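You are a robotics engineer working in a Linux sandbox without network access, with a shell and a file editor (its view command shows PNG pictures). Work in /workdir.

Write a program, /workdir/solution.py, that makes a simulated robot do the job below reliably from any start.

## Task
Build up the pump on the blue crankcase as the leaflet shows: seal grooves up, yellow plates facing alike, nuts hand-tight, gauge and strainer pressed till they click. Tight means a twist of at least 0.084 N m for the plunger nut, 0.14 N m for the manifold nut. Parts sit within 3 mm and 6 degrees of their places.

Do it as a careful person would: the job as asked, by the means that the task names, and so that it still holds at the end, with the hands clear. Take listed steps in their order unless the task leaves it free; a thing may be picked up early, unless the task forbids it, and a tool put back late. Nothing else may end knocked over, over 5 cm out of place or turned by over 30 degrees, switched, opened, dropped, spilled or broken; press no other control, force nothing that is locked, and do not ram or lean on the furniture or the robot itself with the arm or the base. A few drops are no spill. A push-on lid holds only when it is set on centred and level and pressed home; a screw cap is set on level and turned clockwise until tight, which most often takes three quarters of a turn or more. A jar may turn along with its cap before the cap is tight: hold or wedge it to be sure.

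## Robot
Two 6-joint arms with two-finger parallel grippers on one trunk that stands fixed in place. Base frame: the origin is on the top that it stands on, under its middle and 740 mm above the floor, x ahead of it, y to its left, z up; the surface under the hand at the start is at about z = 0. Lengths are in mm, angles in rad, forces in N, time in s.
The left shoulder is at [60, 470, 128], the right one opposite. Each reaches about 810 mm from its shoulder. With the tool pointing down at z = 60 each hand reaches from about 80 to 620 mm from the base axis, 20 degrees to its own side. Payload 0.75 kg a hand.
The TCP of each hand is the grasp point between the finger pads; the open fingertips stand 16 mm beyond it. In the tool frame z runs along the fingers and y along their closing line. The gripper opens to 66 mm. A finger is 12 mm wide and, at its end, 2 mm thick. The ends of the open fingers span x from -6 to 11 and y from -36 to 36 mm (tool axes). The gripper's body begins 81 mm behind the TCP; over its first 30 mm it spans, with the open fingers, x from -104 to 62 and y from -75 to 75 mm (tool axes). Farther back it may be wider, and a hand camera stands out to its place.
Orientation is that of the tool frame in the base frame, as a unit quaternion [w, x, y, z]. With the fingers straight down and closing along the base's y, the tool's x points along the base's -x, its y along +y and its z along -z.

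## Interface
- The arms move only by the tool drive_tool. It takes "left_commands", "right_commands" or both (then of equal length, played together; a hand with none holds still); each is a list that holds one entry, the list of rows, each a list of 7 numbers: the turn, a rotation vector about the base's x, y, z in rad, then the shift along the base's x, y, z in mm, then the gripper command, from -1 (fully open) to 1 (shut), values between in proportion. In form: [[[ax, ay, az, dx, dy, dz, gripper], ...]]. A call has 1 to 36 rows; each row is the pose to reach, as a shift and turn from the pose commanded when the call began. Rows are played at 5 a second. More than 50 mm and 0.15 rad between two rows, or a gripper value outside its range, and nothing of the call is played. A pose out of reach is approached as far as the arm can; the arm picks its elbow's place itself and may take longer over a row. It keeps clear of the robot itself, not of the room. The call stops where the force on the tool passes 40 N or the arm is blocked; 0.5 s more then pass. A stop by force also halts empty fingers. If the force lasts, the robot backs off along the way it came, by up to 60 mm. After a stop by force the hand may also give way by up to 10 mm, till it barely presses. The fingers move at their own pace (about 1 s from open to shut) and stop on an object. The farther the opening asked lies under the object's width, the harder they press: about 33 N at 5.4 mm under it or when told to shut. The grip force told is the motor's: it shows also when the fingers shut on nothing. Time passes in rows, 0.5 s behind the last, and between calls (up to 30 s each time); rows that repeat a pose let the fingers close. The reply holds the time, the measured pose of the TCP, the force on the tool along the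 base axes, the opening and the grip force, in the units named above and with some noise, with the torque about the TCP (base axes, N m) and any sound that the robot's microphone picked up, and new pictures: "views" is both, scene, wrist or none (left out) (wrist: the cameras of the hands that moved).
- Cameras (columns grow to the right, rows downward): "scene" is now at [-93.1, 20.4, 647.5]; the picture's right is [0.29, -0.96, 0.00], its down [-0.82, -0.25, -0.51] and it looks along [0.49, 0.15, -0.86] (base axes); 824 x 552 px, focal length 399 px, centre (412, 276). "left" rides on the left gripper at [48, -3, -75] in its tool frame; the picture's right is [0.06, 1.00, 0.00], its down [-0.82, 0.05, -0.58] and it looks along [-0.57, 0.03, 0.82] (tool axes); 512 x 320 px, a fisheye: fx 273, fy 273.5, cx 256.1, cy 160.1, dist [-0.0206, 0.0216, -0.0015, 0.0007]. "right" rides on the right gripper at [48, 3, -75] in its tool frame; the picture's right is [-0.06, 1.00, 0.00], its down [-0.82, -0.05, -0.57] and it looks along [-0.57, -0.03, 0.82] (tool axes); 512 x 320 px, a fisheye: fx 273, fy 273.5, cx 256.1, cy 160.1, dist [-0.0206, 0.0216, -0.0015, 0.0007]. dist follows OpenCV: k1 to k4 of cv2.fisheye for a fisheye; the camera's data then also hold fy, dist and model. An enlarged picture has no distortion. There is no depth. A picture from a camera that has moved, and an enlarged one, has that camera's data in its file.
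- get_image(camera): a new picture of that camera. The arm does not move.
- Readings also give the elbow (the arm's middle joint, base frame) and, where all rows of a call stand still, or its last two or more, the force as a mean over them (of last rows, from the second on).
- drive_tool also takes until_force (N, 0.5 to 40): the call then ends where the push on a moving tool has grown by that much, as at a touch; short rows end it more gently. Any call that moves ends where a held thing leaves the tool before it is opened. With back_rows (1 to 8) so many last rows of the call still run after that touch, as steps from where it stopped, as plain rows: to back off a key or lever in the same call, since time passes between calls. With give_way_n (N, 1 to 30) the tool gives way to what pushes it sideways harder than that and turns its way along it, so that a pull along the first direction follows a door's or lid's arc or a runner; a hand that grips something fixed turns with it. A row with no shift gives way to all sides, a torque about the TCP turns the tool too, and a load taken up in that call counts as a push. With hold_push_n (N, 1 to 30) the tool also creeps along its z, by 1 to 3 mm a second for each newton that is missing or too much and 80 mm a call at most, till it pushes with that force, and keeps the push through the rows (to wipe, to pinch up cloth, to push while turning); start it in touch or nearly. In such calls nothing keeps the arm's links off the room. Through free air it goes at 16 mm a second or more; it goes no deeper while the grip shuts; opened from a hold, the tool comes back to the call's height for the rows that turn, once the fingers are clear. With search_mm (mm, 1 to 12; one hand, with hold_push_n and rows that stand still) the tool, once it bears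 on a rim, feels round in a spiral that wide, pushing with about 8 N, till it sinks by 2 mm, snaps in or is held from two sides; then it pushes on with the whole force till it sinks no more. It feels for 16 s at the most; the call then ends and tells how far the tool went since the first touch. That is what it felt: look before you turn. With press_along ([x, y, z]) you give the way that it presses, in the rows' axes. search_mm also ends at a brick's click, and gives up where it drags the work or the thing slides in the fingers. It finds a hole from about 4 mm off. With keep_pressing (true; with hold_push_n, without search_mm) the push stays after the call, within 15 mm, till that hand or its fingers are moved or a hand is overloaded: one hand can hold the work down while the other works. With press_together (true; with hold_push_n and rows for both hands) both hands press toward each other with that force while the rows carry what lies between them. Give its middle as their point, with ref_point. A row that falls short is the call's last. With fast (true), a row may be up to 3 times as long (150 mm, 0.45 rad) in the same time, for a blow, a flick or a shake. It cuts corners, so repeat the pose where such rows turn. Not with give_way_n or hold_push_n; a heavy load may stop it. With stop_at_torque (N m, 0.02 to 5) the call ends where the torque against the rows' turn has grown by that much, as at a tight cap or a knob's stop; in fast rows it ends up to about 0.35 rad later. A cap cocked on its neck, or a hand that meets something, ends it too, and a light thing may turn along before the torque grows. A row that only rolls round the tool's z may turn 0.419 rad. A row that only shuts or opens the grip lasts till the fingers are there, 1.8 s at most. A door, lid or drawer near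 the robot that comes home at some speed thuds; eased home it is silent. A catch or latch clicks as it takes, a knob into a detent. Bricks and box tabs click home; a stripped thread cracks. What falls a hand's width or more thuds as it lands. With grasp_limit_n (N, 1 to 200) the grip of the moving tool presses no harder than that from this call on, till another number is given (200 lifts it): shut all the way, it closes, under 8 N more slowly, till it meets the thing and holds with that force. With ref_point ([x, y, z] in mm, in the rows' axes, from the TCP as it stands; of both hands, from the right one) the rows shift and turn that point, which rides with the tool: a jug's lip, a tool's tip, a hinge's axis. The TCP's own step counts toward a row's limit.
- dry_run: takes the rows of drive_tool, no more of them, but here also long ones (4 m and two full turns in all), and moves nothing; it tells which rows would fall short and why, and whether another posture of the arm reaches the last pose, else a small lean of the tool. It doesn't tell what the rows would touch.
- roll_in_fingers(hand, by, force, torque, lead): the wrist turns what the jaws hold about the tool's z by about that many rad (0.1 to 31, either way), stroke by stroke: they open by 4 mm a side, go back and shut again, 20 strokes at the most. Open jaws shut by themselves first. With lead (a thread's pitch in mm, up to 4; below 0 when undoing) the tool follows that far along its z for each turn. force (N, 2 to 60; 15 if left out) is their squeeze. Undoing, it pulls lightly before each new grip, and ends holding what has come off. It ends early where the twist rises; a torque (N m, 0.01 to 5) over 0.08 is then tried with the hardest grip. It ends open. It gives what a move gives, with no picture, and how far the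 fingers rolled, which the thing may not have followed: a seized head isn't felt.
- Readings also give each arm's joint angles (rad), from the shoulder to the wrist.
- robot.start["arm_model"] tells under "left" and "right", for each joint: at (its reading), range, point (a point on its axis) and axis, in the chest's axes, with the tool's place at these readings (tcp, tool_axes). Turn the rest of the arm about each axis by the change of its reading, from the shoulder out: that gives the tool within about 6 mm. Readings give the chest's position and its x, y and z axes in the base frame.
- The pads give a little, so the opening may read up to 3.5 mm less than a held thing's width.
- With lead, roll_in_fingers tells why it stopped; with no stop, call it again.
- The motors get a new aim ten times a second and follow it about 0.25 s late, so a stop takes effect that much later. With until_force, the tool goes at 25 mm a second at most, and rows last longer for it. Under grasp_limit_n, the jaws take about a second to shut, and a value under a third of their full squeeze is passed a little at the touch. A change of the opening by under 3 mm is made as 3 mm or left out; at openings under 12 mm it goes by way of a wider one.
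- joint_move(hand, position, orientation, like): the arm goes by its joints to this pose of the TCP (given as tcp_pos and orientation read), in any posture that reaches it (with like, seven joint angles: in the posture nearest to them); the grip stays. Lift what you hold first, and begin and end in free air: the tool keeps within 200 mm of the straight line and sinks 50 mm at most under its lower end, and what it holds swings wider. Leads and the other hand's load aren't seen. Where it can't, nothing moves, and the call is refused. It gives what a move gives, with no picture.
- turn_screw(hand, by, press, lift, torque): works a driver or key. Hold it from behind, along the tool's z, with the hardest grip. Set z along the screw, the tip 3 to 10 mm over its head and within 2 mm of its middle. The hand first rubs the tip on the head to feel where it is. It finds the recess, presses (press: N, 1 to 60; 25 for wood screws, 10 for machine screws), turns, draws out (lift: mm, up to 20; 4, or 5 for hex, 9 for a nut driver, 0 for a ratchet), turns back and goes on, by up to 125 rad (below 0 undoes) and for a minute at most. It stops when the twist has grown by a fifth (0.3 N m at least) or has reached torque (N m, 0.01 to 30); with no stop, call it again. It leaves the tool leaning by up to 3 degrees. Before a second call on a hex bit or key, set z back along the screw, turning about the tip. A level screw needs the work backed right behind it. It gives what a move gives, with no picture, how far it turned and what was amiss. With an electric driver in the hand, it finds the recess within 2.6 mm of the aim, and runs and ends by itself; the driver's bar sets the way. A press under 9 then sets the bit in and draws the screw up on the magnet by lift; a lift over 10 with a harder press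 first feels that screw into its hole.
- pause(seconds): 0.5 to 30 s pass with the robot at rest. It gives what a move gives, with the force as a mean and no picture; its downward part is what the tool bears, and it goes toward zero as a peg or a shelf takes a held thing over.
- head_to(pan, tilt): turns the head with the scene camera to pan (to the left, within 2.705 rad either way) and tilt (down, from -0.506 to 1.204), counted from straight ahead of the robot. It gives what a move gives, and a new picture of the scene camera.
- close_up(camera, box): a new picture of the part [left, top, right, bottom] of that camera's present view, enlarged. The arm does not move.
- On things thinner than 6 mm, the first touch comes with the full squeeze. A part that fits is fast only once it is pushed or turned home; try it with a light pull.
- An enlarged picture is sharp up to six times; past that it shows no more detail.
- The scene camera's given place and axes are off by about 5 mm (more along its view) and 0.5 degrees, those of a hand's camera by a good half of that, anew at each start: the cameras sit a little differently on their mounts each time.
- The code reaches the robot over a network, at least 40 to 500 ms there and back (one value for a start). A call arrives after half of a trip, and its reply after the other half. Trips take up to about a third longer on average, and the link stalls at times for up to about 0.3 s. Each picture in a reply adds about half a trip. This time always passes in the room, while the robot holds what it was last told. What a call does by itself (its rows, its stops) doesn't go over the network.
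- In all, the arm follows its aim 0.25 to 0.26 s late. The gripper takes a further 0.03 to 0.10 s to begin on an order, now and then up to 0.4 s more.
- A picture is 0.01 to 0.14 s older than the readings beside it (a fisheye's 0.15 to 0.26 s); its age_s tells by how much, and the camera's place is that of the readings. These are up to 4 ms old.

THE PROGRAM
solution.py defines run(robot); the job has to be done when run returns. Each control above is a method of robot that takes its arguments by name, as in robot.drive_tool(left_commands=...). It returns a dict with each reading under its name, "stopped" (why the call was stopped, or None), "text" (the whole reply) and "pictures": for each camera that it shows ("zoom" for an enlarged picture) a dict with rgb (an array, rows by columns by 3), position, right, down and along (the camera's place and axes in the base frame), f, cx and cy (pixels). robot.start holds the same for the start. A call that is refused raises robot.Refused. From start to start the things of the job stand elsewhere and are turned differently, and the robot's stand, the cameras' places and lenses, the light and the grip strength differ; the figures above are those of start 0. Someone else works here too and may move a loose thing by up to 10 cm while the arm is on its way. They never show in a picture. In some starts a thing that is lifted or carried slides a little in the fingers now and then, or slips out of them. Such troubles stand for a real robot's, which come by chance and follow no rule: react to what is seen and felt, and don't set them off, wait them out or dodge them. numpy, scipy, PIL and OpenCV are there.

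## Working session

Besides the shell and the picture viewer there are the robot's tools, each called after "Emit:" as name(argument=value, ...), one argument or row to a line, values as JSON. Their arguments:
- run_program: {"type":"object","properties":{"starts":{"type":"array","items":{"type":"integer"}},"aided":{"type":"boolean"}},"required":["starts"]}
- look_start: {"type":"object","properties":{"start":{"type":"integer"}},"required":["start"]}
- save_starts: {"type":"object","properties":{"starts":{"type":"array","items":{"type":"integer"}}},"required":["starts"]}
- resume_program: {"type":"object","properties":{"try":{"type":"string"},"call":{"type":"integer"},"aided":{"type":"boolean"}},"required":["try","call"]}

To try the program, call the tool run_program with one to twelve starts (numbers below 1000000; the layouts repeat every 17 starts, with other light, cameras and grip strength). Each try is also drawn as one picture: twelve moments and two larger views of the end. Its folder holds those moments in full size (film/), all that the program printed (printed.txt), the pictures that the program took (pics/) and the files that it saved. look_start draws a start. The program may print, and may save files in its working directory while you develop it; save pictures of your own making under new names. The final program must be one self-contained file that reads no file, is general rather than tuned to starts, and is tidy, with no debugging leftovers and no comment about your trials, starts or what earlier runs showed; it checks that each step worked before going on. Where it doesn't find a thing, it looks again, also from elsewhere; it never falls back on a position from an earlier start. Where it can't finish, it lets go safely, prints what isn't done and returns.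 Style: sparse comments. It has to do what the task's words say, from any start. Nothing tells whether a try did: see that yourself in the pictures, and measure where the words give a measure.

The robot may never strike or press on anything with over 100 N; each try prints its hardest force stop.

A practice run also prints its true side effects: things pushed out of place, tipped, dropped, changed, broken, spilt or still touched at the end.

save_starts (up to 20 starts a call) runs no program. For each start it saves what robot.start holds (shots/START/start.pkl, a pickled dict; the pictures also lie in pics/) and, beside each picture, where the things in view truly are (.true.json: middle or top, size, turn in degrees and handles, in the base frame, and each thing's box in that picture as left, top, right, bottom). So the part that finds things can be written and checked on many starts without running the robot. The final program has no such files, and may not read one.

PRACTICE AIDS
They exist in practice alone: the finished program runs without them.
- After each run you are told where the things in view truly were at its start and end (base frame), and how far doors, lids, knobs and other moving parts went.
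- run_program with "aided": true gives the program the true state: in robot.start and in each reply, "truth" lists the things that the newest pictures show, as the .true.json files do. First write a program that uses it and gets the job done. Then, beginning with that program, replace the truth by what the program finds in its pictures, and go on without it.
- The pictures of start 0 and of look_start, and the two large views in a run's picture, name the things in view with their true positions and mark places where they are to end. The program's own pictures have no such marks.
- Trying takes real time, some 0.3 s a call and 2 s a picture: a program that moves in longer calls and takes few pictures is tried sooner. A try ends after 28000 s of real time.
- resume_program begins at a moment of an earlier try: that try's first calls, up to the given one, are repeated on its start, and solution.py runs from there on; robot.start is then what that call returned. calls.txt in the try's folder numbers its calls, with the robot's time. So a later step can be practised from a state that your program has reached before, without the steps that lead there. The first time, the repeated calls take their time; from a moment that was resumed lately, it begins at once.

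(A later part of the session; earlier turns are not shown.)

```bash
cd /workdir; cat dev/p4_bench.py dev/p4b_spot.py dev/p5_job.py
```

```text
# ---------------------------------------------------------------- the bench

def robot_shape():
    shape = Shape().post(56, 0, 66)
    for x in (0, -20, -40, -60, -80):
        shape.post(32, 0, 400, (x, 0))
    for y in (-470, 470):
        shape.post(112, 0, 24, (60, y)).post(72, 0, 170, (60, y)).block((-150, y - 55, 0), (0, y + 55, 80))
    return shape


def solids(shape, pose):
    """For each solid of a shape, the corners of its foot and of its top."""
    circle = np.c_[np.cos(np.arange(16) * np.pi / 8), np.sin(np.arange(16) * np.pi / 8)]
    outlines = [(circle * r + (x, y), z0, z1) for x, y, r, z0, z1, _ in shape.posts]
    outlines += [(np.array([(a[0], b[1]) for a in (low, high) for b in (low, high)]), low[2], high[2])
                 for low, high in shape.blocks]
    return [carry(pose, [(x, y, z) for x, y in outline for z in (z0, z1)]) for outline, z0, z1 in outlines]


class Relief:
    """The height of what stands on each cell of the table."""
    LOW, SIZE, CELL, LAYER, CEILING = vec(-160, -800), (470, 800), 2.0, 4.0, 244.0

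    def __init__(self, heights):
        self.heights, self.distances = heights, {}

    @classmethod
    def cells(cls, points):
        return np.round((points[..., :2] - cls.LOW) / cls.CELL).astype(np.int32)

    def plus(self, things):
        """With these shapes, each at its pose, standing on it too."""
        heights = self.heights.copy()
        for corners in sorted((c for shape, pose in things for c in solids(shape, pose)), key=lambda c: c[:, 2].max()):
            cv2.fillConvexPoly(heights, cv2.convexHull(self.cells(corners)), float(corners[:, 2].max()))
        return Relief(np.maximum(heights, self.heights))

    def clearance(self, points):
        """The least level distance from these points to anything that stands higher than they are."""
        if points[:, 2].min() < 0:
            return -100.0
        columns, rows = np.clip(self.cells(points), 0, np.array(self.SIZE) - 1).T
        layers = np.clip(points[:, 2] / self.LAYER, 0, self.CEILING / self.LAYER).astype(int)
        least = np.inf
        for layer in np.unique(layers):
            if layer not in self.distances:
                free = (self.heights <= layer * self.LAYER).astype(np.uint8)
                level = cv2.distanceTransform(free, cv2.DIST_L2, 5) - cv2.distanceTransform(1 - free, cv2.DIST_L2, 3)
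                self.distances[layer] = np.clip(level * self.CELL - 1, -100, 100).astype(np.int8)
            chosen = layers == layer
            least = min(least, self.distances[layer][rows[chosen], columns[chosen]].min())
        return float(least)

    def room(self, arm, T, width, headroom=0.0, load=None, floor=0.0):
        """The clearance of the hand, the forearm and the load at this pose; the fingers may come down to floor."""
        fingers = finger_points(width) if load is None else np.vstack([finger_points(width), load])
        q = arm.joints(T)
        back = -rot_z(arm.sign * q[0]) @ rot_y(q[1] + q[2])[:, 2]
        forearm = carry(T, (0, 0, -HAND)) + np.arange(0, 150, 15)[:, None] * back - 35 * UP
        fingers = np.maximum(carry(T, fingers) - headroom * UP, (-np.inf, -np.inf, floor + self.LAYER if floor else 0))
        return self.clearance(np.vstack([fingers, np.vstack([carry(T, HAND_POINTS) - 6 * UP, forearm]) - headroom * UP]))


def lean_back(heights, first):
    """From this column on, what hides a long stretch of the table is a leaflet, and leans back."""
    depth = np.zeros_like(heights)
    for column in range(first, heights.shape[1]):
        depth[:, column] = (depth[:, column - 1] + Relief.CELL) * (heights[:, column] > 0)
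    stretch = depth.copy()
    for column in range(heights.shape[1] - 2, first - 1, -1):
        stretch[:, column] = np.maximum(depth[:, column], stretch[:, column + 1] * (depth[:, column] > 0))
    return np.where(stretch > 120, np.minimum(heights, 4 + 1.8 * depth), heights)


class Bench:
    """What the head camera knows of the table, in a frame in which the crankcase stands level at z = 0."""

    def __init__(self, link):
        self.link = link
        self.correction = np.eye(4)
        self.wide = self.pump = None

    def overview(self):
        picture = self.link.robot.get_image(camera="scene")["pictures"]["scene"]
        self.wide = View(picture, self.correction @ picture_pose(picture))
        return self.wide

    def zoom(self, point, scale):
        """An enlarged head picture round the point, with about this many pixels to the mm."""
        size = vec(*self.wide.rgb.shape[1::-1])
        half = size / 2 * np.clip(self.wide.f / (scale * norm(point - self.wide.eye)), 1 / 6, 1)
        middle = np.clip(self.wide.project(point), half, size - half)
        box = [int(v) for v in np.r_[middle - half, middle + half]]
        picture = self.link.robot.close_up(camera="scene", box=box)["pictures"]["zoom"]
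        return View(picture, self.correction @ picture_pose(picture))

    def find_crankcase(self):
        for pan in (0.12, 0.6, -0.4):
            self.link.call("head_to", pan=pan, tilt=1.0)
            view, shape = self.overview(), crankcase_shape()
            blue = view.from_above(blueness(view.image), (100, -500), (110, 250), 40, 4) > 0.02
            blue = cv2.blur(blue.astype(np.float32), (12, 40))
            row, column = np.unravel_index(blue.argmax(), blue.shape)
            guess = vec(130 + 4 * column, -500 + 4 * row, 0)
            view, spread = self.zoom(guess + 60 * UP, 2.2), (8, 8, 5, 0.007, 0.007, 0.1)
            for yaws in (np.arange(-0.2, 0.21, 0.1), np.arange(-1.6, 1.6, 0.08)):
                fits = [view.fit(shape, view.search(shape, frame(guess, rot_z(yaw)), 60), spread, reaches=(12, 8, 5, 3, 2))
                        for yaw in yaws]
                best = max(fits, key=lambda fit: fit.count)
                if best.share > 0.55:
                    return self.level(view, best.pose)
        raise Trouble("the crankcase was not found")

    def level(self, view, pose):
        self.correction = frame(view.eye, turn_onto(pose[:3, 2], UP)) @ frame(-view.eye)
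        self.correction = shifted(self.correction, -UP * (self.correction @ pose)[2, 3])
        self.pump = self.correction @ pose
        self.overview()

    def map_strangers(self, things):
        """A relief of all but these things: each cell as high as the head camera's outlines allow."""
        view = self.overview()
        table = np.zeros_like(view.open)
        corners = carry(self.pump, [(x, y, 0) for x in (-220, 200) for y in (-280, 280)])
        cv2.fillConvexPoly(table, cv2.convexHull(view.project(corners).astype(np.int32)), 1)
        tints = view.tints(table)
        taken = unlike_wood(tints).astype(np.uint8)
        count, labels, boxes, _ = cv2.connectedComponentsWithStats((tints[..., 1] > 0.075).astype(np.uint8))
        for label in range(1, count):
            length = np.hypot(*boxes[label, 2:4])
            if length > 0.2 * view.f and boxes[label, 4] < 0.035 * view.f * length:
                taken[cv2.dilate((labels == label).astype(np.uint8), np.ones((3, 3))) > 0] = 0
        _, labels, boxes, _ = cv2.connectedComponentsWithStats(1 - cv2.morphologyEx(taken, cv2.MORPH_CLOSE, np.ones((3, 3))))
        taken = ((labels == 0) | (boxes[labels, 4] < 60)).astype(np.uint8)
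        for shape, pose in things:
            for corners in solids(shape, pose):
                view.cover(corners, margin=2)
        taken *= view.open > 0
        standing, heights = 1, 0
        for z in np.arange(0, Relief.CEILING - 4, 4.0):
            standing = standing & view.from_above(taken, Relief.LOW, Relief.SIZE, z, Relief.CELL)
            heights = heights + np.float32(4) * standing
        return Relief(lean_back(heights, Relief.cells(self.pump[:3, 3])[0] + 50))


# ---------------------------------------------------------------- finding parts

LYING = rot_y(np.pi / 2)
LEAST_TINGE = dict(black=0.25, white=0.2, brass=0.5, green=0.4, steel=0.33, blue=0.35)


def colour_mask(tints, colour):
    red, yellow, bright = np.moveaxis(tints, -1, 0)
    if colour == "green":
        return (red < -0.2) & (yellow > -0.33)
    if colour == "black":
        return (bright < -0.36) & (red > -0.22) & (red < 0.03) & (yellow < 0) & (yellow > -0.4)
    if colour == "white":
        return (yellow < -0.075) & (yellow > -0.33) & (bright > -0.12)
    if colour == "steel":
        return (yellow < -0.06) & (yellow > -0.36) & (red > -0.2)
    if colour == "brass":
        return ((yellow > 0.06) & (red < 0.12)) | (bright > 0.2)
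    if colour == "blue":
        return (yellow < -0.38) & (red < -0.14)
    return red > 0.2


def spots(view, mask, z, radius, least):
    """The places at the height z where the mask fills a patch of this radius and leaves its surround free."""
    low, cell = vec(-120, -700), 2.0
    flat = view.from_above(mask * view.open, low, (420, 720), z, cell)
    sides = [2 * int(half / cell) + 1 for half in (0.88 * radius, radius + 3, radius + 9)]
    patch, inner, outer = (cv2.boxFilter(flat, -1, (side, side), normalize=False) for side in sides)
    merit = cv2.GaussianBlur(patch / sides[0] ** 2 - 1.5 * (outer - inner) / (sides[2] ** 2 - sides[1] ** 2), (0, 0), 1)
    rows, columns = np.nonzero((merit > least) & (merit == cv2.dilate(merit, np.ones((11, 11)))))
    return [np.r_[low + cell * vec(columns[k], rows[k]), z] for k in np.argsort(-merit[rows, columns])]


def colour_match(view, mask, clutter, part):
    """0 where the part's outline is in view, has its colour and is ringed by bare wood; else less."""
    scale = view.f / norm(part.middle - view.eye)
    hulls = [cv2.convexHull(np.clip(view.project(corners), -2000, 3000).astype(np.int32))
             for corners in solids(part.kind.shape, part.pose)]
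    low, high = np.vstack(hulls).min((0, 1)) - int(6 * scale), np.vstack(hulls).max((0, 1)) + int(6 * scale)
    outside = np.ones((high - low)[::-1], np.uint8)
    for hull in hulls:
        cv2.fillConvexPoly(outside, hull - low, 0)
    away = cv2.distanceTransform(outside, cv2.DIST_L2, 3) / scale
    seen, mask, clutter = (cv2.warpAffine(layer, np.c_[np.eye(2), -low], outside.shape[::-1]) > 0
                           for layer in (view.open, mask, clutter))
    body, band = (away == 0) & seen, (away > 2) & (away < 6) & seen
    if not body.any() or not band.any():
        return -1.0
    lack, unseen = LEAST_TINGE[part.kind.colour] - mask[body].mean(), 0.9 - body.sum() / (away == 0).sum()
    return -2 * max(0, lack) - 0.6 * max(0, unseen) - 0.5 * mask[band].mean() - 0.35 * clutter[band].mean()


def lying_poses(kind, spot, count=12):
    centred = frame(UP * kind.girth / 2, LYING) @ frame(-UP * kind.height / 2)
    return [frame(spot * (1, 1, 0), rot_z(2 * np.pi * k / count)) @ centred for k in range(count)]


def table_spread(pose):
    up = np.abs(pose[2, :3])
    return np.r_[3 - 2.2 * up, 0.003 + 0.2 * up]


def spot_parts(view, kind, tints, posture, wanted):
    """Parts of this kind that the picture may show at wanted places, each with its merit."""
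    mask, clutter, found = np.float32(colour_mask(tints, kind.colour)), np.float32(unlike_wood(tints)), []
    if kind is MANIFOLD:
        reds, blues = (spots(view, np.float32(colour_mask(tints, colour)), 52, 12, 0.25) for colour in ("red", "blue"))
        guesses = [[frame((a + b) / 2 * (1, 1, 0), rot_z(np.arctan2(a[0] - b[0], b[1] - a[1])))]
                   for a in reds for b in blues if abs(norm(a - b) - 42) < 7]
    elif posture:
        top = kind.height * (0.7 if kind.flats else 0.95)
        guesses = [spun(frame(spot * (1, 1, 0)), (0, 0.35, 0.7) if kind.flats else (0,))
                   for spot in spots(view, mask, top, kind.girth / 2, 0.6 * LEAST_TINGE[kind.colour] + 0.2 * (kind in (PLUNGER, GAUGE)))]
    else:
        guesses = [lying_poses(kind, spot) for spot in spots(view, mask, 0.7 * kind.girth, 0.45 * kind.size, 0.15)]
    for poses in [poses for poses in guesses if wanted(poses[0][:3, 3])][:12]:
        if max(colour_match(view, mask, clutter, Part(kind, pose)) for pose in poses[:3]) < -0.75:
            continue
        fits = [view.fit(kind.shape, view.search(kind.shape, pose, 7, UP), table_spread(pose), reaches=(4, 3, 2)) for pose in poses]
        fit = max(fits, key=lambda fit: fit.count)
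        found.append(Part(kind, fit.pose, fit.share + colour_match(view, mask, clutter, Part(kind, fit.pose))))
    return found


# ---------------------------------------------------------------- getting about

# Tool yaw from the arm's bearing, pitch and roll of the views that calibrate an arm.
CALIBRATION_VIEWS = ((0, 0.1, 0), (1.5, 0, 0), (2.6, -0.2, 0), (0.7, 0.3, 0.3), (-0.7, 0.3, -0.3), (-1.5, 0, 0),
                     (0, -0.25, 0), (0, 0.5, 0))
FREE_SIGHT = unit(vec(-0.25, 0, 1))   # in the tool's axes, the middle of what the fingers leave of the picture


class Workshop:
    """Moves the arms about the bench, clear of what stands on it."""

    def __init__(self, robot):
        self.link = Link(robot)
        self.arms = self.link.arms
        self.bench = Bench(self.link)
        self.strangers = None
        self.parts, self.filled = [], []
        self.calibrated, self.parked = set(), set()

    def pump_shape(self):
        shape = crankcase_shape()
        for seat in self.filled:
            shape.join(seat.kind.shape, (0, seat.y, seat.z), edges=seat.kind is MANIFOLD)
        return shape

    def things(self, without=None):
        origin = np.mean([arm.errors[16:] * (1, 1, 0) for arm in self.arms if arm in self.calibrated] or [0 * UP], axis=0)
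        without = without and (without.instead or without)
        loose = [(part.kind.shape, part.pose) for part in self.parts if part is not without]
        return [(robot_shape(), frame(origin)), (self.pump_shape(), self.bench.pump)] + loose

    def relief(self, without=None):
        return self.strangers.plus(self.things(without))

    def route(self, arm, goal, width, load):
        """Up, across and down, at the least height that clears everything."""
        relief, start = self.relief(), arm.tool()
        best, most = None, -np.inf
        for height in np.r_[np.arange(max(start[2, 3], goal[2, 3]), 320, 20), 320]:
            above = [arm.leant(frame((T[0, 3], T[1, 3], height), T[:3, :3]), 0.0) for T in (start, goal)]
            if any(T is None for T in above):
                continue
            spare = np.inf
            for q in [arm.joints(above[0])] + arm.path(*above, 20):
                T = arm.tool(q)
                from_end = min(norm(T[:2, 3] - end[:2, 3]) for end in (start, goal))
                reachable = np.all(q > JOINT_LOW - 0.02) and np.all(q < JOINT_HIGH + 0.02)
                room = relief.room(arm, T, width, min(14, 3 + from_end / 2), load) if reachable else -100
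                spare = min(spare, room - min(15, 2 + from_end / 4))
            if spare > most:
                best, most = above, spare
            if spare >= 0:
                break
        if most < -14:
            raise Trouble("no clear way for the arm")
        return [T for T, end in zip(best, (start, goal)) if norm(T[:3, 3] - end[:3, 3]) > 1] + [goal]

    def travel(self, arm, goal, width=None, load=None, rest=0):
        for other in self.arms:
            if other is not arm:
                self.park(other)
        self.parked.discard(arm)
        stopped = arm.move(*self.route(arm, goal, max(arm.width, width or 0), load), rest=rest)
        if width is not None and abs(arm.width - width) > 1.5:
            arm.jaws(width)
        return stopped

    def park(self, arm):
        if arm not in self.parked:
            goal = frame(arm.shoulder + (200, 0, 172), facing(0))
            arm.move(*(self.route(arm, goal, arm.width, None) if self.strangers else [goal]))
            self.parked.add(arm)

    def calibrate(self, arm):
        if arm in self.calibrated:
            return
        middle = carry(self.bench.pump, (0, 0, DECK))
        way, good = arm.bearing(middle), 0
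        for yaw, pitch, roll in CALIBRATION_VIEWS:
            for lean in np.arange(0, 1.2, 0.1):
                R = turn(-lean * rot_z(way)[:, 1]) @ facing(way + yaw, pitch, roll)
                sight = R @ FREE_SIGHT
                T = frame(middle - 200 * sight - R @ arm.mount[:3, 3], R)
                T = shifted(T, -sight * max(0, (200 if good else 240) - T[2, 3]) / max(0.3, -sight[2]))
                if arm.reaches(T, 0.06):
                    self.travel(arm, T, WIDEST, rest=2)
                    view = arm.look(middle, 125)
                    arm.learn_mount(view)
                    good += self.sight_pump(arm, view, 50) is not None
                    break
        if good < 4:
            raise Trouble(f"the {arm.name} hand's camera did not find the crankcase")
        self.calibrated.add(arm)

    def sight_pump(self, arm, view, radius):
        """Finds the pump in a hand's picture, learns from it, and tells where it stands for that arm."""
        view.pose, view.tool = arm.camera(view.q), arm.tool(view.q)
        arm.mask_fingers(view)
        turns = (0, 0.04, -0.04, 0.08, -0.08, 0.12, -0.12)
        fit = view.locate(self.pump_shape(), self.bench.pump, radius, (10, 10, 10, 0.1, 0.1, 0.1), turns, 0.8)
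        keep("pump", view, fit=fit.pose, share=fit.share, arm=arm.name, width=arm.width)  #DBG
        if fit.share < 0.72:
            return None
        seen = inv(view.pose) @ fit.pose
        arm.learn(lambda errors: inv(arm.camera(view.q, errors)) @ self.bench.pump, seen, fit.information,
                  (0.3, 0.3, 0.3, 0.003, 0.003, 0.003))
        return arm.camera(view.q) @ seen

    def survey(self):
        for arm in self.arms:
            self.park(arm)
        self.bench.find_crankcase()
        self.strangers = self.bench.map_strangers(self.things())
```

```bash
cd /workdir; cat dev/p6_handle.py dev/p7_run.py
```

```text
# ---------------------------------------------------------------- planning a carry

GAP = 5.5   # between each open finger and the part
SPINS = np.arange(24) * np.pi / 12


def corners_of(kind):
    return np.vstack(solids(kind.shape, np.eye(4)))


def lowest_tip(T, width):
    return min(carry(T, finger_corners(width, side, FINGER[:1]))[:, 2].min() for side in (-1, 1))


def resting(kind, spot, posture):
    """The poses in which a part can rest on a spot of the table."""
    if posture == 0:
        centred = frame(UP * kind.girth / 2, LYING) @ frame(-UP * kind.height / 2)
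    else:
        centred = frame() if posture > 0 else frame(UP * kind.height, rot_y(np.pi))
    return [pose @ centred for pose in spun(frame((spot[0], spot[1], 0)), SPINS)]


class Plan:
    """A carry: the arm, its pose in the part's frame, and the part's poses before and after."""

    def __init__(self, arm, grip, source, target, merit):
        self.arm, self.grip, self.source, self.target, self.merit = arm, grip, source, target, merit


class Planner(Workshop):
    """Chooses arms, grips and places."""

    def rate(self, arm, T, relief, width, rise, floor=0.0):
        """How good a pose is to work at, coming from rise above it."""
        margin = min(arm.margin(T), arm.margin(shifted(T, rise * UP)) + 0.03) if T[2, 2] < -0.3 else 0
        if margin < 0.05:
            return -np.inf
        q, room = arm.joints(T), relief.room(arm, T, width, floor=floor)
        strain = 10 * max(0, 1.3 - q[2]) + 3 * max(0, abs(q[5]) - 2.2) + 3 * max(0, abs(q[3]) - 1.2) + 40 * max(0, 0.14 - margin)
        return min(room, 6) + 0.2 * np.clip(room, 0, 14) - strain if room > 0 else -np.inf

    def grips(self, part, leans):
        kind, up = part.kind, part.pose[2, :3]
        for lean in leans:
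            for spin in (-np.pi / 2, np.pi / 2) if kind is MANIFOLD else (0,):
                hold = kind.hold if part.posture > 0 or kind is STRAINER else kind.height / 2
                grip = frame(hold * UP, facing(spin, lean)) @ frame(-vec(1 if kind.flats == 6 else 3.5, 0, TIP - 3))
                if part.posture:
                    grip = shifted(grip, up * max(0, 2.2 - lowest_tip(part.level_pose() @ grip, kind.width)))
                yield grip, lean

    def best_source(self, arm, part, grip, relief, near=None):
        """The best of the poses that the part may be taken to have. A nut turns a little as the fingers close."""
        kind, rated = part.kind, []
        spins = SPINS[:1] if kind is MANIFOLD else SPINS[::12] if part.posture == 0 else SPINS
        for spin, pose in zip(spins, spun(part.level_pose(), spins)):
            askew = abs(wrap(spin, np.pi / 3)) * (kind.flats == 6)
            if askew < 0.3:
                T = pose @ grip
                merit = self.rate(arm, T, relief, min(WIDEST, kind.width + 2 * GAP), 45) - 12 * askew
                rated.append((merit - (0 if near is None else 2 * np.abs(arm.joints(T) - near).max()), pose))
        return max(rated, key=lambda pair: pair[0])

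    def plan(self, part, targets, leans, rise, floor=0.0):
        """The best way to take the part to one of these poses, or None."""
        relief, best = self.relief(part), None
        for arm in self.arms:
            for grip, lean in self.grips(part, leans):
                cost = 9 * abs(lean - leans[0]) + 2 * (arm not in self.calibrated)
                if best and best.merit > 17.6 - cost:
                    continue
                merit, source = self.best_source(arm, part, grip, relief)
                if merit > -np.inf:
                    merits = [self.rate(arm, target @ grip, relief, part.kind.width + 9, rise, floor) for target in targets]
                    merit += max(merits) - cost
                    if merit > (best.merit if best else -np.inf):
                        best = Plan(arm, grip, source, targets[np.argmax(merits)], merit)
        return best

    def plan_to_seat(self, part, seat):
        kind = part.kind
        if part.posture < 0 or (part.posture == 0 and kind.flats):
            return None
        leans = [lean for lean in (0, 0.2, -0.2, 0.4, -0.4, -0.6, 0.6, -0.8) if abs(lean) <= kind.lean]
        targets = spun(self.bench.pump @ seat.pose, [0] if kind is MANIFOLD else SPINS)
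        return self.plan(part, targets, leans if part.posture else (-0.9, -0.75, -1.05, -1.2), seat.entry - seat.z + 12, seat.floor)

    def plan_to_table(self, part, seat):
        """A carry to a free spot from which the part can go on to its seat."""
        kind, relief = part.kind, self.relief(part)
        posture = 0 if part.posture < 0 or kind is STRAINER else 1
        leans = {(1, 1): (0, 0.2, -0.2, 0.4, -0.4, -0.6, 0.6, 0.8, -0.8), (0, 0): (-1.57, -1.3, -1.0, -1.85),
                 (0, 1): (-0.8, -0.65, -0.95), (1, 0): (-0.8, -0.65, -0.95), (-1, 0): (-2.35, 2.35)}[part.posture, posture]
        spots = [vec(x, y, 1) for x in range(120, 461, 15) for y in range(-240, 241, 15)]
        spots.sort(key=lambda spot: np.hypot(spot[0] - 165, 0.5 * spot[1]))
        tried = []
        for spot in spots:
            if len(tried) == 12 or any(norm(spot - other) < 40 for other in tried):
                continue
            targets = [pose for pose in resting(kind, spot, posture)
                       if relief.clearance(carry(pose, corners_of(kind)) * (1, 1, 0)) > 20 and relief.clearance(spot[None]) > 30]
            if not targets:
                continue
            tried.append(spot)
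            if kind is MANIFOLD or posture == 0:
                targets = [pose for pose in targets[::2] if self.plan_to_seat(Part(kind, pose, instead=part), seat) or part.posture < 0]
            elif not self.plan_to_seat(Part(kind, targets[0], instead=part), seat):
                continue
            plan = self.plan(part, targets, leans, 45) if targets else None
            if plan:
                return plan
        return None


# ---------------------------------------------------------------- handling

# Leeways of a pose: level, in height, in tilt and in yaw.
ROUGH, NEAT, EXACT = vec(1.8, 3, 0.035, 0.05), vec(1.2, 0.8, 0.03, 0.04), vec(0.7, 1.5, 0.022, 0.05)
PECKS = [(0, 0), (0, 0)] + [(r * np.cos(a), r * np.sin(a)) for r in (1.0, 1.9) for a in r + np.arange(5) * 2.513]


class Lost(Trouble):
    """A part is not where it should be."""


class Handler(Planner):
    """Picks parts up and puts them down."""

    def see(self, arm, part, radius):
        """Measures a part on the table with the hand's camera."""
        kind, up = part.kind, np.abs(part.pose[2, :3])
        view = arm.look(part.middle, radius + 0.7 * kind.size)
        arm.mask_fingers(view)
        turns = (0, 0.1, -0.1, 0.2, -0.2) if part.posture == 0 else {0: (0,), 2: (0, 0.04, -0.04), 6: (0, 0.26, -0.26, 0.52)}[kind.flats]
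        fit = view.locate(kind.shape, part.level_pose(), radius, np.r_[3 - up, 0.003 + 0.2 * up], turns, 0.9, UP)
        keep("see", view, fit=fit.pose, share=fit.share, kind=kind.name, arm=arm.name, width=arm.width)  #DBG
        say("  see", kind.name, fit.pose[:3, 3], "moved", fit.pose[:3, 3] - part.pose[:3, 3], fit.share)  #DBG
        if fit.share < 0.5:
            raise Lost(f"the {kind.name} is not where it was")
        part.pose = fit.pose

    def in_hand(self, arm, kind, held):
        """Measures the held part; its pose in the tool's frame."""
        if abs(arm.width + 1.5 - kind.width) > 4:
            raise Lost(f"the {kind.name} is not in the hand")
        view = arm.look(carry(arm.tool() @ held, UP * kind.height / 2), 8 + 0.6 * kind.size)
        arm.mask_fingers(view)
        shape = kind.shape.squashed(min(1, (arm.width + 0.4) / kind.width)) if kind in (OIL_SEAL, WATER_SEAL) else kind.shape
        across = np.abs(held[1, :3])
        spread = np.r_[2 - 1.5 * across, 0.012 + 0.001 * kind.size * across]
        fit = view.best_fit(shape, [view.tool @ shifted(held, (x, 0, 0)) for x in (0, -1.5, 1.5, -3, 3, -5, 5)], spread)
        found = inv(view.tool) @ fit.pose
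        keep("held", view, fit=fit.pose, share=fit.share, kind=kind.name, arm=arm.name, width=arm.width, held=held)  #DBG
        say("  held", found[:3, 3], "change", nudge_of(inv(held) @ found) * (1, 1, 1, 57, 57, 57), fit.share, arm.width)  #DBG
        return found if fit.share > 0.35 else held

    def above(self, part, T, gap):
        top = carry(part.pose, corners_of(part.kind))[:, 2].max()
        return shifted(T, UP * (top + gap - lowest_tip(T, part.kind.width)))

    def pick(self, part, plan):
        """Takes the part off the table. Returns its pose in the tool's frame."""
        arm, kind = plan.arm, part.kind
        pad = carry(inv(plan.grip), UP * kind.hold)
        self.calibrate(arm)
        self.travel(arm, self.above(part, plan.source @ plan.grip, 25), min(WIDEST, kind.width + 2 * GAP), rest=2)
        for radius in (22, 6):
            self.see(arm, part, radius)
            merit, source = self.best_source(arm, part, plan.grip, self.relief(part), arm.q)
            if merit == -np.inf:
                raise Trouble(f"no room to grip the {kind.name}")
            goal = source @ plan.grip
            hover = self.above(part, goal, 7)
            if radius > 6:
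                turning = norm(arm.miss(goal, pad)[3:]) > 0.15
                self.travel(arm, hover, rest=2) if turning else arm.move(hover, pace=8, rest=2)
        arm.settle(hover, pad, ROUGH)
        arm.move(shifted(goal, UP), pace=4, rest=1)
        arm.settle(goal, pad, NEAT)
        held = inv(arm.tool()) @ source
        arm.jaws(0, 2, grasp_limit_n=kind.squeeze)
        say("  shut", arm.width, arm.reading("gripper_force"), arm.miss(goal, pad)[:3], self.link.reply["time"])  #DBG
        self.parts.remove(part)
        arm.move(self.above(part, goal, 20), pace=8, rest=2)
        return self.in_hand(arm, kind, shifted(held, (0, -held[1, 3], 0)))

    def let_go(self, arm, kind, top):
        arm.jaws(min(WIDEST, kind.width + 9), 2)
        T = arm.tool()
        arm.move(shifted(T, UP * (top + 8 - lowest_tip(T, arm.width))), pace=8, rest=2)

    def set_down(self, part, plan, held):
        arm, kind = plan.arm, part.kind
        part.pose = plan.target
        self.travel(arm, shifted(plan.target @ inv(held), 25 * UP), load=carry(held, corners_of(kind)), rest=2)
        held = self.in_hand(arm, kind, held)
        goal, foot = plan.target @ inv(held), held[:3, 3]
        arm.move(shifted(goal, 5 * UP), pace=5, rest=1)
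        arm.settle(shifted(goal, 4 * UP), foot, vec(3, 2, 0.015, 0.05))
        arm.lower(shifted(goal, -3 * UP), foot, ROUGH)
        say("  down", (arm.tool() @ held)[:3, 3], "target", plan.target[:3, 3])  #DBG
        part.pose = arm.tool() @ held
        self.parts.append(part)
        self.let_go(arm, kind, carry(part.pose, corners_of(kind))[:, 2].max())
        self.see(arm, part, 8)

    def find_pump(self, arm, kind=None, held=None):
        """The pump's pose as this arm's camera finds it from where it is."""
        view = arm.look(carry(arm.tool(), (15, 0, 60)), 120)
        for corners in solids(kind.shape, view.tool @ held) if kind else []:
            view.cover(corners)
        pump = self.sight_pump(arm, view, 8)
        say("  pump", None if pump is None else nudge_of(inv(self.bench.pump) @ pump) * (1, 1, 1, 57, 57, 57), LOG[-1]["share"])  #DBG
        return self.bench.pump if pump is None else pump

    def thread_on(self, seat, plan, held):
        """Brings the held part to its seat. Returns the tool's goal and the part's pose in the tool's frame."""
        arm, kind = plan.arm, seat.kind
        way = seat.entry - seat.z
        self.travel(arm, shifted(plan.target @ inv(held), (way + 10) * UP), load=carry(held, corners_of(kind)), rest=2)
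        held = self.in_hand(arm, kind, held)
        target = self.find_pump(arm, kind, held) @ inv(self.bench.pump) @ plan.target
        leeway = vec(0.7, 1.5, 0.01, 0.007) if kind is MANIFOLD else EXACT
        for peck in PECKS:
            goal, foot = shifted(target @ inv(held), (*peck, 0)), held[:3, 3]
            arm.settle(shifted(goal, (way + 2) * UP), foot, leeway)
            left = arm.lower(shifted(goal, (way - seat.bite) * UP), foot, leeway)
            say("  peck", peck, left, self.link.reply["time"])  #DBG
            if left < 1.5:
                return target @ inv(held), held
            arm.move(shifted(goal, (way + 4) * UP), pace=4, rest=1)
            held = self.in_hand(arm, kind, held)
        raise Trouble(f"the {kind.name} does not go on")

    def slide_home(self, arm, goal, foot):
        if arm.miss(goal, foot)[2] < -10:
            arm.move(shifted(goal, 5 * UP), pace=4, free=False)
        return arm.lower(shifted(goal, -2.5 * UP), foot, ROUGH) - 2.5

    def tamp(self, arm, seat, pump, width, force, high):
        """Presses a part home with the fingertips. Returns how much too high its top then is."""
        top = carry(pump, (0, seat.y, seat.z + seat.kind.height))
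        tip, R = vec(3.5, 0, TIP), arm.tool()[:3, :3]
        goal = frame(top, turn_onto(R[:, 2], -UP) @ R) @ frame(-tip)
        if self.rate(arm, goal, self.relief(), width, 20, top[2]) == -np.inf:
            goal = frame(top, R) @ frame(-tip)
            goal = shifted(goal, UP * (top[2] - lowest_tip(goal, width)))
        hover = shifted(goal, (high + 5) * UP)
        arm.move(hover, pace=5, rest=1)
        arm.settle(hover, tip, vec(1.2, 2, 0.02, 0.05))
        arm.jaws(width, 2)
        arm.lower(shifted(goal, -3 * UP), tip, NEAT * (1, 2, 0.7, 1))
        say("  before tamp", -arm.miss(goal, tip)[2], arm.width)  #DBG
        arm.press(force, tip)
        say("  after tamp", -arm.miss(goal, tip)[2])  #DBG
        return -arm.miss(goal, tip)[2]

    def seated(self, arm, seat):
        """How much too high the part sits, as the hand's camera sees it; None where it isn't seen."""
        pose = self.bench.pump @ seat.pose
        view = arm.look(carry(pose, UP * seat.kind.height / 2), 20 + 0.6 * seat.kind.size)
        arm.mask_fingers(view)
        starts = [shifted(pose, high * UP) for high in (0, 2, 4, 7)]
        starts = [T for start in starts for T in spun(start, SPINS[:4] if seat.kind.flats == 6 else [0])]
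        fit = view.best_fit(seat.kind.shape, starts, (0.4, 0.4, 3, 0.01, 0.01, 0.3))
        keep("seated", view, fit=fit.pose, share=fit.share, kind=seat.kind.name, arm=arm.name, width=arm.width, seat=(seat.y, seat.z), pump=self.bench.pump)  #DBG
        say("  seated", carry(inv(pose), fit.pose[:3, 3]), fit.share)  #DBG


# ---------------------------------------------------------------- fitting

PITCH = 1.25
NOTCH = np.pi / 6


class Fitter(Handler):
    """Fits a held part to the pump."""

    def fit(self, seat, plan, held):
        kind = seat.kind
        if kind.flats == 6:
            return self.screw_on(seat, plan, held)
        arm = plan.arm
        goal, held = self.thread_on(seat, plan, held)
        pump = goal @ held @ inv(plan.target) @ self.bench.pump
        left = self.slide_home(arm, goal, held[:3, 3])
        say("  home", left, arm.width, self.link.reply["time"])  #DBG
        top = seat.z + kind.height + max(0, left)
        if kind in (OIL_SEAL, WATER_SEAL):
            arm.jaws(kind.width + 9, 2)
            self.tamp(arm, seat, pump, 19, 12, max(0, left))
        elif kind in (GAUGE, STRAINER):
            self.let_go(arm, kind, top + 4)
            self.tamp(arm, seat, pump, 13, 25, max(0, left))
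        self.let_go(arm, kind, max(seat.entry, top))
        self.seated(arm, seat)

    def free_roll(self, arm, nut, held, way, width, most):
        """How many notches the hand can roll round the nut; way is 1 for anticlockwise."""
        relief, start = self.relief(), arm.joints(nut @ inv(held))[5]
        for half in range(1, 2 * most + 1):
            angle = way * half * NOTCH / 2
            T = nut @ frame(R=rot_z(angle)) @ inv(held)
            if abs(start - arm.sign * angle) > 2.75 or relief.room(arm, T, width, floor=nut[2, 3]) < 0.5:
                return (half - 1) // 2
        return most

    def roll(self, arm, nut, held, notches, push=0.0):
        """Rolls the hand round the nut: anticlockwise and briskly, or clockwise. Returns the nut's pose after that."""
        lead, back = arm.strain(push, held[:3, 3]), notches > 0
        poses = spun(nut, np.linspace(0, notches * NOTCH, abs(notches) * (2 if back else 4) + 1))
        aims = [arm.joints(pose @ inv(held)) + lead for pose in poses]
        arm.play(arm.spaced(aims[:1]) + aims[1:] + aims[-1:] * back, fast=back)
        return poses[-1]

    def screw_on(self, seat, plan, held):
        """Turns the nut down till it twice forces the fingers apart, which takes about twice the twist asked for."""
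        arm, kind = plan.arm, seat.kind
        wide, way = kind.width + 9, seat.entry - seat.z - 1
        start = shifted(plan.target, way * UP)
        plan.target = plan.target @ frame(R=rot_z(NOTCH * self.free_roll(arm, start, held, 1, wide, 6)))
        goal, held = self.thread_on(seat, plan, held)
        home, flats, turns, slips = goal @ held, arm.width, 0, 0
        nut = shifted(home, way * UP)
        for stroke in range(45):
            notches = max(2, self.free_roll(arm, nut, held, -1, wide, 10))
            early = turns + notches / 12 < way / PITCH - 0.3 and not slips
            before = turns
            for count in (notches - 1, 1) if early else (1,) * notches:
                nut = self.roll(arm, nut, held, -count, 3)
                turns += count / 12
                if abs(arm.width - flats) > 0.5:
                    slips = slips * (turns - before < 0.2) + 1
                    break
            else:
                slips = 0
            say("  stroke", stroke, notches, turns, slips, arm.width, arm.reading("wrist_torque")[2], arm.miss(nut @ inv(held), held[:3, 3])[:3], self.link.reply["time"], nut_truth(self, arm))  #DBG
            if slips > 1:
                break
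            arm.jaws(wide)
            held = frame((1.5, 0, TIP + 2.5), facing(0).T)
            nut = frame(home[:3, 3] + UP * max(0, way - PITCH * turns), rot_z(yaw_of(arm.tool() @ held)))
            notches = self.free_roll(arm, nut, held, 1, wide, 3 if slips else 10)
            nut = self.roll(arm, nut, held, max(1, notches - 1 + notches % 2) if slips else max(2, notches // 2 * 2))
            arm.settle(nut @ inv(held), held[:3, 3], vec(1.8, 1.5, 0.03, 0.06))
            arm.jaws(0, grasp_limit_n=27)
        self.let_go(arm, kind, seat.z + kind.height)
        self.seated(arm, seat)
```

```bash
cd /workdir; cat dev/dbg.py dev/xb.py dev/x6.py dev/off.py dev/build.py tmp/ed.py tmp/d1.py tmp/d2.py tmp/mk.py
```

```text
import pickle
np.set_printoptions(precision=2, suppress=True, linewidth=200)
LOG=[]
import time,signal
T0=time.time(); LIMIT=900
def say(*a):
    with open('say.txt','a') as f: print(*[round(x,3) if isinstance(x,float) else x for x in a],file=f)
def keep(tag,view,**kw):
    LOG.append(dict(tag=tag,jpg=cv2.imencode('.png',view.rgb)[1],f=view.f,centre=view.centre,pose=view.pose,q=getattr(view,'q',None),tool=getattr(view,'tool',None),**kw))
def dump(): pickle.dump(LOG,open('log.pkl','wb'))
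class Counting:
    def __init__(s,robot): s._r=robot; s.start=robot.start; s.n=0
    def __getattr__(s,k):
        if k.startswith('__'): raise AttributeError(k)
        f=getattr(s._r,k)
        if k=='Refused': return f
        def g(**kw):
            if time.time()-T0>LIMIT: say('WALL CLOCK GUARD'); raise SystemExit('wall clock guard')
            s.n+=1; r=f(**kw)
            if r.get('stopped'): say('  STOPPED',s.n,k,r['stopped'])
            odd=[l for l in r.get('text','').split('\n') if l.strip() and not l.startswith(('time','left_','right_','chest','head','left joints','right joints','stopped','stops so far'))]
            if odd and k not in('close_up','get_image','head_to'): say('  TEXT',s.n,k,odd)
            return r
        return g
def checkpoint(job,name):
    r=job.link.robot; job.link.robot=None
    import sys,types
    class P(pickle.Pickler):
        def persistent_id(s,o):
            if isinstance(o,Kind): return 'K'+o.name
            if isinstance(o,type) and globals().get(o.__name__) is o: return 'C'+o.__name__
        def reducer_override(s,o):
            if not isinstance(o,(type,Kind)) and globals().get(type(o).__name__) is type(o): return (object.__new__,(type(o),),o.__dict__)
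            return NotImplemented
    cal,par=job.calibrated,job.parked
    with open(f'ck_{name}.pkl','wb') as f: P(f).dump((r.n,job))
    job.link.robot=r; say('CHECKPOINT',name,'call',r.n,'t',job.link.reply['time'])
def restore(robot,path):
    class U(pickle.Unpickler):
        def persistent_load(s,i): return globals()[i[1:]] if i[0]=='C' else [k for k in globals().values() if isinstance(k,Kind) and k.name==i[1:]][0]
    n,job=U(open(path,'rb')).load(); robot.n=n; job.link.robot=robot
    return job
def shot(job,tag,point=None,scale=3):
    v=job.bench.zoom(carry(job.bench.pump,(0,0,110)) if point is None else point,scale); keep('shot',v,name=tag)

def run(robot):
    try: go(Counting(robot))
    finally: dump()
def setup(robot):
    w=Fitter(robot); w.survey()
    K={k.name:k for k in (OIL_SEAL,PLUNGER,PLUNGER_NUT,HOUSING,WATER_SEAL,MANIFOLD)}
    for t in robot.start['truth']:
        x,y,_=t['centre']; p=vec(x+10-.012*y,y+6+.012*x,0); k=K[t['name']]
        w.parts.append(Part(k,frame(p,rot_z(np.radians(t['yaw']-(90 if k is MANIFOLD else 0))))))
    w.parts+=[Part(GAUGE,frame((200,196,0))),Part(CAP_NUT,frame((264,-119,0))),Part(STRAINER,frame((136,157,11),rot_x(np.pi/2)))]
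    w.strangers=w.bench.map_strangers(w.things())
    for a in w.arms: w.calibrate(a)
    return w
def refind(w,part):
    for a in w.arms: w.park(a)
    r=w.link.robot.get_image(camera='scene')
    for t in r['truth']:
        if t['name']==part.kind.name and t['foot_top_z'][0]<5:
            x,y,_=t['centre']; p=vec(x+10-.012*y,y+6+.012*x,0)
            if all(norm(p-o.pose[:3,3])>15 for o in w.parts if o is not part):
                part.pose=frame(p,rot_z(np.radians(t['yaw']-(90 if part.kind is MANIFOLD else 0)))); say('REFOUND',p)
    w.strangers=w.bench.map_strangers(w.things())
def fetch(w,seat):
    for _ in range(5):
        t=time.time()
        c=[(w.plan_to_seat(p,seat),p) for p in w.parts if p.kind is seat.kind]; d=[x for x in c if x[0]]
        try:
            if d:
                plan,part=max(d,key=lambda x:x[0].merit); say(seat.kind.name,seat.y,plan.arm.name,plan.merit,'lean',np.arccos(-plan.grip[2,2]),'t',w.link.reply['time'],'cpu',time.time()-t)
                return plan,w.pick(part,plan)
            part=c[0][1]; plan=w.plan_to_table(part,seat); say('RELAY',seat.kind.name,plan.arm.name,plan.merit,plan.target[:3,3],'lean',np.arccos(-plan.grip[2,2]),'cpu',time.time()-t)
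            w.set_down(part,plan,w.pick(part,plan))
        except Lost as e:
            say('LOST',e); refind(w,part)
        except Trouble as e:
            say('TROUBLE',e); w.n=getattr(w,'n',0)+1
            if w.n>4: raise
    raise Trouble('gave up')
def put(w,seat):
    plan,held=fetch(w,seat); w.fit(seat,plan,held); w.filled.append(seat)
def nut_truth(w,arm):
    v=w.link.robot.close_up(camera=arm.name,box=[156,100,356,300])
    return [(t['centre'][1:],t['yaw'],t['tilt'],t['foot_top_z']) for t in v.get('truth',[]) if 'nut' in t['name'] and t['centre'][2]>100 and abs(t['centre'][1]-arm.tool()[1,3])<20]
import time

def go(robot):
    w=restore(robot,'/workdir/runs/025_start0/ck_plungers.pkl'); w.__class__=Fitter
    w.strangers=Relief(lean_back(w.strangers.heights,Relief.cells(w.bench.pump[:3,3])[0]+50))
    for y in RODS[:1]: put(w,Seat(PLUNGER_NUT,y,113,113,ROD_TOP,0.5))
    checkpoint(w,'nuts')
    for y in RODS: put(w,Seat(HOUSING,y,DECK,DECK,123,17))
    checkpoint(w,'housings')
    for y in RODS: put(w,Seat(WATER_SEAL,y,DECK+12,DECK+12,123,12))
    checkpoint(w,'seals'); shot(w,'seals')
    put(w,Seat(MANIFOLD,0,DECK,DECK,STUD_TOP,8))
    checkpoint(w,'manifold'); shot(w,'manifold')
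# offline helpers: exec this to get the solution's namespace
import os,pickle,json,glob,sys,time
for _f in ('p1_core','p2_parts','p3_arm','p4_bench','p4b_spot','p5_job','p6_handle','p7_run'):
    if os.path.exists(f'/workdir/dev/{_f}.py'): exec(compile(open(f'/workdir/dev/{_f}.py').read(),_f,'exec'))
def say(*a): pass
def keep(*a,**k): pass
np.set_printoptions(precision=2,suppress=True,linewidth=200)
def draw(view,items,k=1,text=None):
    im=cv2.resize(view.rgb[:,:,::-1],None,fx=k,fy=k,interpolation=cv2.INTER_CUBIC)
    for shape,pose,col in items:
        _,uv,_=view.trace(shape,pose)
        if not len(uv): continue
        for p,s in zip(uv,view.shows(uv)):
            if np.abs(p).max()<5000: cv2.circle(im,(int((p[0]+.5)*k*16-8),int((p[1]+.5)*k*16-8)),12,col if s else (128,128,128),-1,cv2.LINE_AA,4)
    if text: cv2.putText(im,text,(3,14),0,.5,(0,255,255),1)
    return im
def sheet(ims,cols,H=None,out='/workdir/tmp/o.png'):
    H=H or ims[0].shape[0]
    ims=[cv2.resize(i,(int(i.shape[1]*H/i.shape[0]),H),interpolation=cv2.INTER_AREA) for i in ims]
    rows=[np.hstack(ims[k:k+cols]) for k in range(0,len(ims),cols)]; W=max(r.shape[1] for r in rows)
    cv2.imwrite(out,np.vstack([np.pad(r,((0,0),(0,W-r.shape[1]),(0,0))) for r in rows]))
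def loadpic(f):
    p=json.load(open(f+'.json')); p['rgb']=cv2.imread(f+'.png')[:,:,::-1].copy(); return p
def loadlog(run):
    L=pickle.load(open(f'/workdir/runs/{run}/log.pkl','rb'))
    return L
def view_of(l):
    v=View(dict(rgb=cv2.imdecode(l['jpg'],1),f=l['f'],cx=l['centre'][0]+.5,cy=l['centre'][1]+.5),l['pose']); v.q,v.tool=l['q'],l['tool']; return v
class FakeRobot:
    def __init__(s,start=0): s.start=pickle.load(open(f'/workdir/shots/{start}/start.pkl','rb'))
def truth(s): return json.load(open(f'/workdir/shots/{s%17}/pics/000_scene.true.json'))['things']
def all_edges(shape,eye):
    h=shape.hides; shape.hides=lambda p,e,slack=.25: np.zeros(len(p),bool)
    P,T=shape.edges(eye); del shape.hides
    return P,T,~shape.hides(P,eye)
def bundle(make,G,items,free,rounds=(8,5,3,2,2),spread=(10,10,10,.1,.1,.1),quiet=False):
    """items: list of [view,pose,(prior)]; refines the named entries of G"""
    G=dict(G); S=np.diag(1/np.array(spread,float)**2)
    for reach in rounds:
        base=make(G); vs=[make({**G,k:G[k]+1e-4}) for k in free]; A=np.eye(len(free))*.3; b=np.zeros(len(free)); shares=[]
        for it in items:
            view=it[0]; prior=it[2] if len(it)>2 else None
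            f=view.fit(base,it[1],spread,prior=prior,reaches=(reach,)); it[1]=f.pose; shares.append(f.share)
            tc=inv(view.pose)@f.pose; eye=inv(tc)[:3,3]; P,T,seen=all_edges(base,eye); loc=carry(tc,P); uv=view.pixels(loc)
            al=view.pixels(carry(tc,P+.01*T))-uv; al/=np.linalg.norm(al,axis=1,keepdims=True)+1e-12; n=np.c_[-al[:,1],al[:,0]]
            off,st=view.nearest_edges(uv,n,reach); w=st*seen*view.shows(uv)/(1+(off/max(.6,reach/2.5))**2)
            pull=(np.c_[n,-(n*loc[:,:2]).sum(1)/loc[:,2]]*view.f/loc[:,2:])@tc[:3,:3]; Jp=np.c_[pull,np.cross(P,pull)]
            Jg=np.array([((lambda Q: Q-P if len(Q)==len(P) else 0*P)(all_edges(v,eye)[0])*pull).sum(1)/1e-4 for v in vs]).T
            Hpp=Jp.T@(Jp*w[:,None])+S; Hpg=Jp.T@(Jg*w[:,None]); K=np.linalg.solve(Hpp,Hpg).T
            gp=Jp.T@(w*off)+(S@nudge_of(inv(f.pose)@prior) if prior is not None else 0)
            A+=Jg.T@(Jg*w[:,None])-K@Hpg; b+=Jg.T@(w*off)-K@gp
        d=np.linalg.solve(A,b)
        for k,x in zip(free,d): G[k]+=x
    if not quiet: print('share %.3f'%np.mean(shares),{k:(round(float(G[k]),2),round(float(s),2)) for k,s in zip(free,np.sqrt(np.diag(np.linalg.inv(A))))})
    return G
def load_ck(path):
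    G=globals()
    class U(pickle.Unpickler):
        def persistent_load(s,i): return G[i[1:]] if i[0]=='C' else [k for k in G.values() if isinstance(k,Kind) and k.name==i[1:]][0]
    return U(open('/workdir/runs/'+path,'rb')).load()[1]
import sys,re
# usage: build.py [final] [extra files...]
args=sys.argv[1:]; final='final' in args; extra=[a for a in args if a!='final']
parts=['dev/p1_core.py','dev/p2_parts.py','dev/p3_arm.py']
import os
for f in ('dev/p4_bench.py','dev/p4b_spot.py','dev/p5_job.py','dev/p6_handle.py','dev/p7_run.py'):
    if os.path.exists(f): parts.append(f)
src=''.join(open(f).read() for f in parts+extra)
if final: src=''.join(l for l in src.splitlines(True) if not l.rstrip().endswith('#DBG'))
compile(src,'solution.py','exec')
open('solution.py','w').write(src); print(len(src.splitlines()),'lines')
def sub(f,a,b,n=1):
    f={'1':'dev/p1_core.py','2':'dev/p2_parts.py','3':'dev/p3_arm.py','4':'dev/p4_bench.py','4b':'dev/p4b_spot.py','8':'dev/p8_main.py','5':'dev/p5_job.py','6':'dev/p6_handle.py','7':'dev/p7_run.py'}.get(f,f)
    s=open(f).read(); assert a in s,(f,a); open(f,'w').write(s.replace(a,b) if n==0 else s.replace(a,b,n))
def between(f,a,b,new):
    f={'1':'dev/p1_core.py','2':'dev/p2_parts.py','3':'dev/p3_arm.py','4':'dev/p4_bench.py','4b':'dev/p4b_spot.py','8':'dev/p8_main.py','5':'dev/p5_job.py','6':'dev/p6_handle.py','7':'dev/p7_run.py'}.get(f,f)
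    s=open(f).read(); i=s.index(a); j=s.index(b,i) if b else len(s); open(f,'w').write(s[:i]+new+s[j:])
exec(open('/workdir/dev/off.py').read())
out=[]
for s in map(int,sys.argv[1:]):
    L=loadlog(f'012_start{s}'); pump=shifted(L[0]['pump'],0*UP); t0=time.time(); tr=truth(s)
    for i,l in enumerate(L):
        if l['tag'] not in('tile','behind'): continue
        v=view_of(l); v.pose=shifted(v.pose,2*UP)
        for sh,po in ((crankcase_shape(),pump),):
            if l['tag']=='tile' or po is pump:
                for c in solids(sh,po): v.cover(c,1)
        tints=v.tints()
        for k in KINDS:
            for p in spot_parts(v,k,tints,k is not STRAINER,lambda p: -60<p[0]<640 and abs(p[1]-pump[1,3]+30)<480 and (l['tag']=='tile' or norm(p[:2]-pump[:2,3]-(90,0))<140)):
                m=p.middle; d=[(norm(np.array(t['centre'][:2])-m[:2]),t['name']) for t in tr]; d,n=min(d)
                out.append((s,i,k.name,m,0,n if d<22 else '',p.pose,p.merit))
    print(s,time.time()-t0)
pickle.dump(out,open(f'/workdir/tmp/det_{sys.argv[1]}.pkl','wb'))
exec(open('/workdir/dev/off.py').read())
D=pickle.load(open('/workdir/tmp/det_0.pkl','rb'))+pickle.load(open('/workdir/tmp/det_5.pkl','rb'))
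ims=[]
for s in range(9):
    L=loadlog(f'012_start{s}')
    acc=[]
    for d in sorted([d for d in D if d[0]==s and d[7]>.35],key=lambda d:-d[7]):
        if all(norm(d[3][:2]-a[3][:2])>19 for a in acc): acc.append(d)
    print(s,' | '.join(k.name.split()[-1][:4]+':'+' '.join('%.2f%s'%(a[7],'' if a[5]==k.name or k in KINDS[6:] else '?') for a in acc if a[2]==k.name) for k in KINDS))
    miss=[(t['name'],t['centre']) for t in truth(s) if not any(a[2]==t['name'] and norm(np.array(t['centre'][:2])-a[3][:2])<22 for a in acc)]
    if miss: print('    missed',miss)
    for k in KINDS:
        n={MANIFOLD:1,GAUGE:1,STRAINER:1,CAP_NUT:2}.get(k,3)
        for j,a in enumerate([a for a in acc if a[2]==k.name]):
            if (a[5]!=k.name and (j>=n or k not in KINDS[6:])) or a[7]<.62:
                v=view_of(L[a[1]]); v.pose=shifted(v.pose,2*UP); u=v.project(a[3]).astype(int); r=int(v.f*26/norm(a[3]-v.eye))
                im=np.pad(v.rgb[:,:,::-1],((r,r),(r,r),(0,0)))[max(0,u[1]):u[1]+2*r,max(0,u[0]):u[0]+2*r]
                im=cv2.resize(im,(110,110)); cv2.putText(im,'%d %s %.2f'%(s,k.name[:3]+k.name[-3:],a[7]),(2,10),0,.36,(255,255,0),1); ims.append(im)
sheet(ims,12)
import sys, cv2, numpy as np
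# usage: mk.py out cols height files...
out=sys.argv[1]; cols=int(sys.argv[2]); H=int(sys.argv[3]); fs=sys.argv[4:]
ims=[]
for f in fs:
    im=cv2.imread(f); s=H/im.shape[0]
    im=cv2.resize(im,None,fx=s,fy=s,interpolation=cv2.INTER_AREA if s<1 else cv2.INTER_CUBIC)
    cv2.putText(im,f.split('/')[-1][:-4],(3,12),0,0.45,(0,255,255),1)
    ims.append(im)
rows=[np.hstack([i[:H] for i in ims[k:k+cols]]) for k in range(0,len(ims),cols)]
W=max(r.shape[1] for r in rows)
cv2.imwrite(out,np.vstack([np.pad(r,((0,0),(0,W-r.shape[1]),(0,0))) for r in rows]))
```

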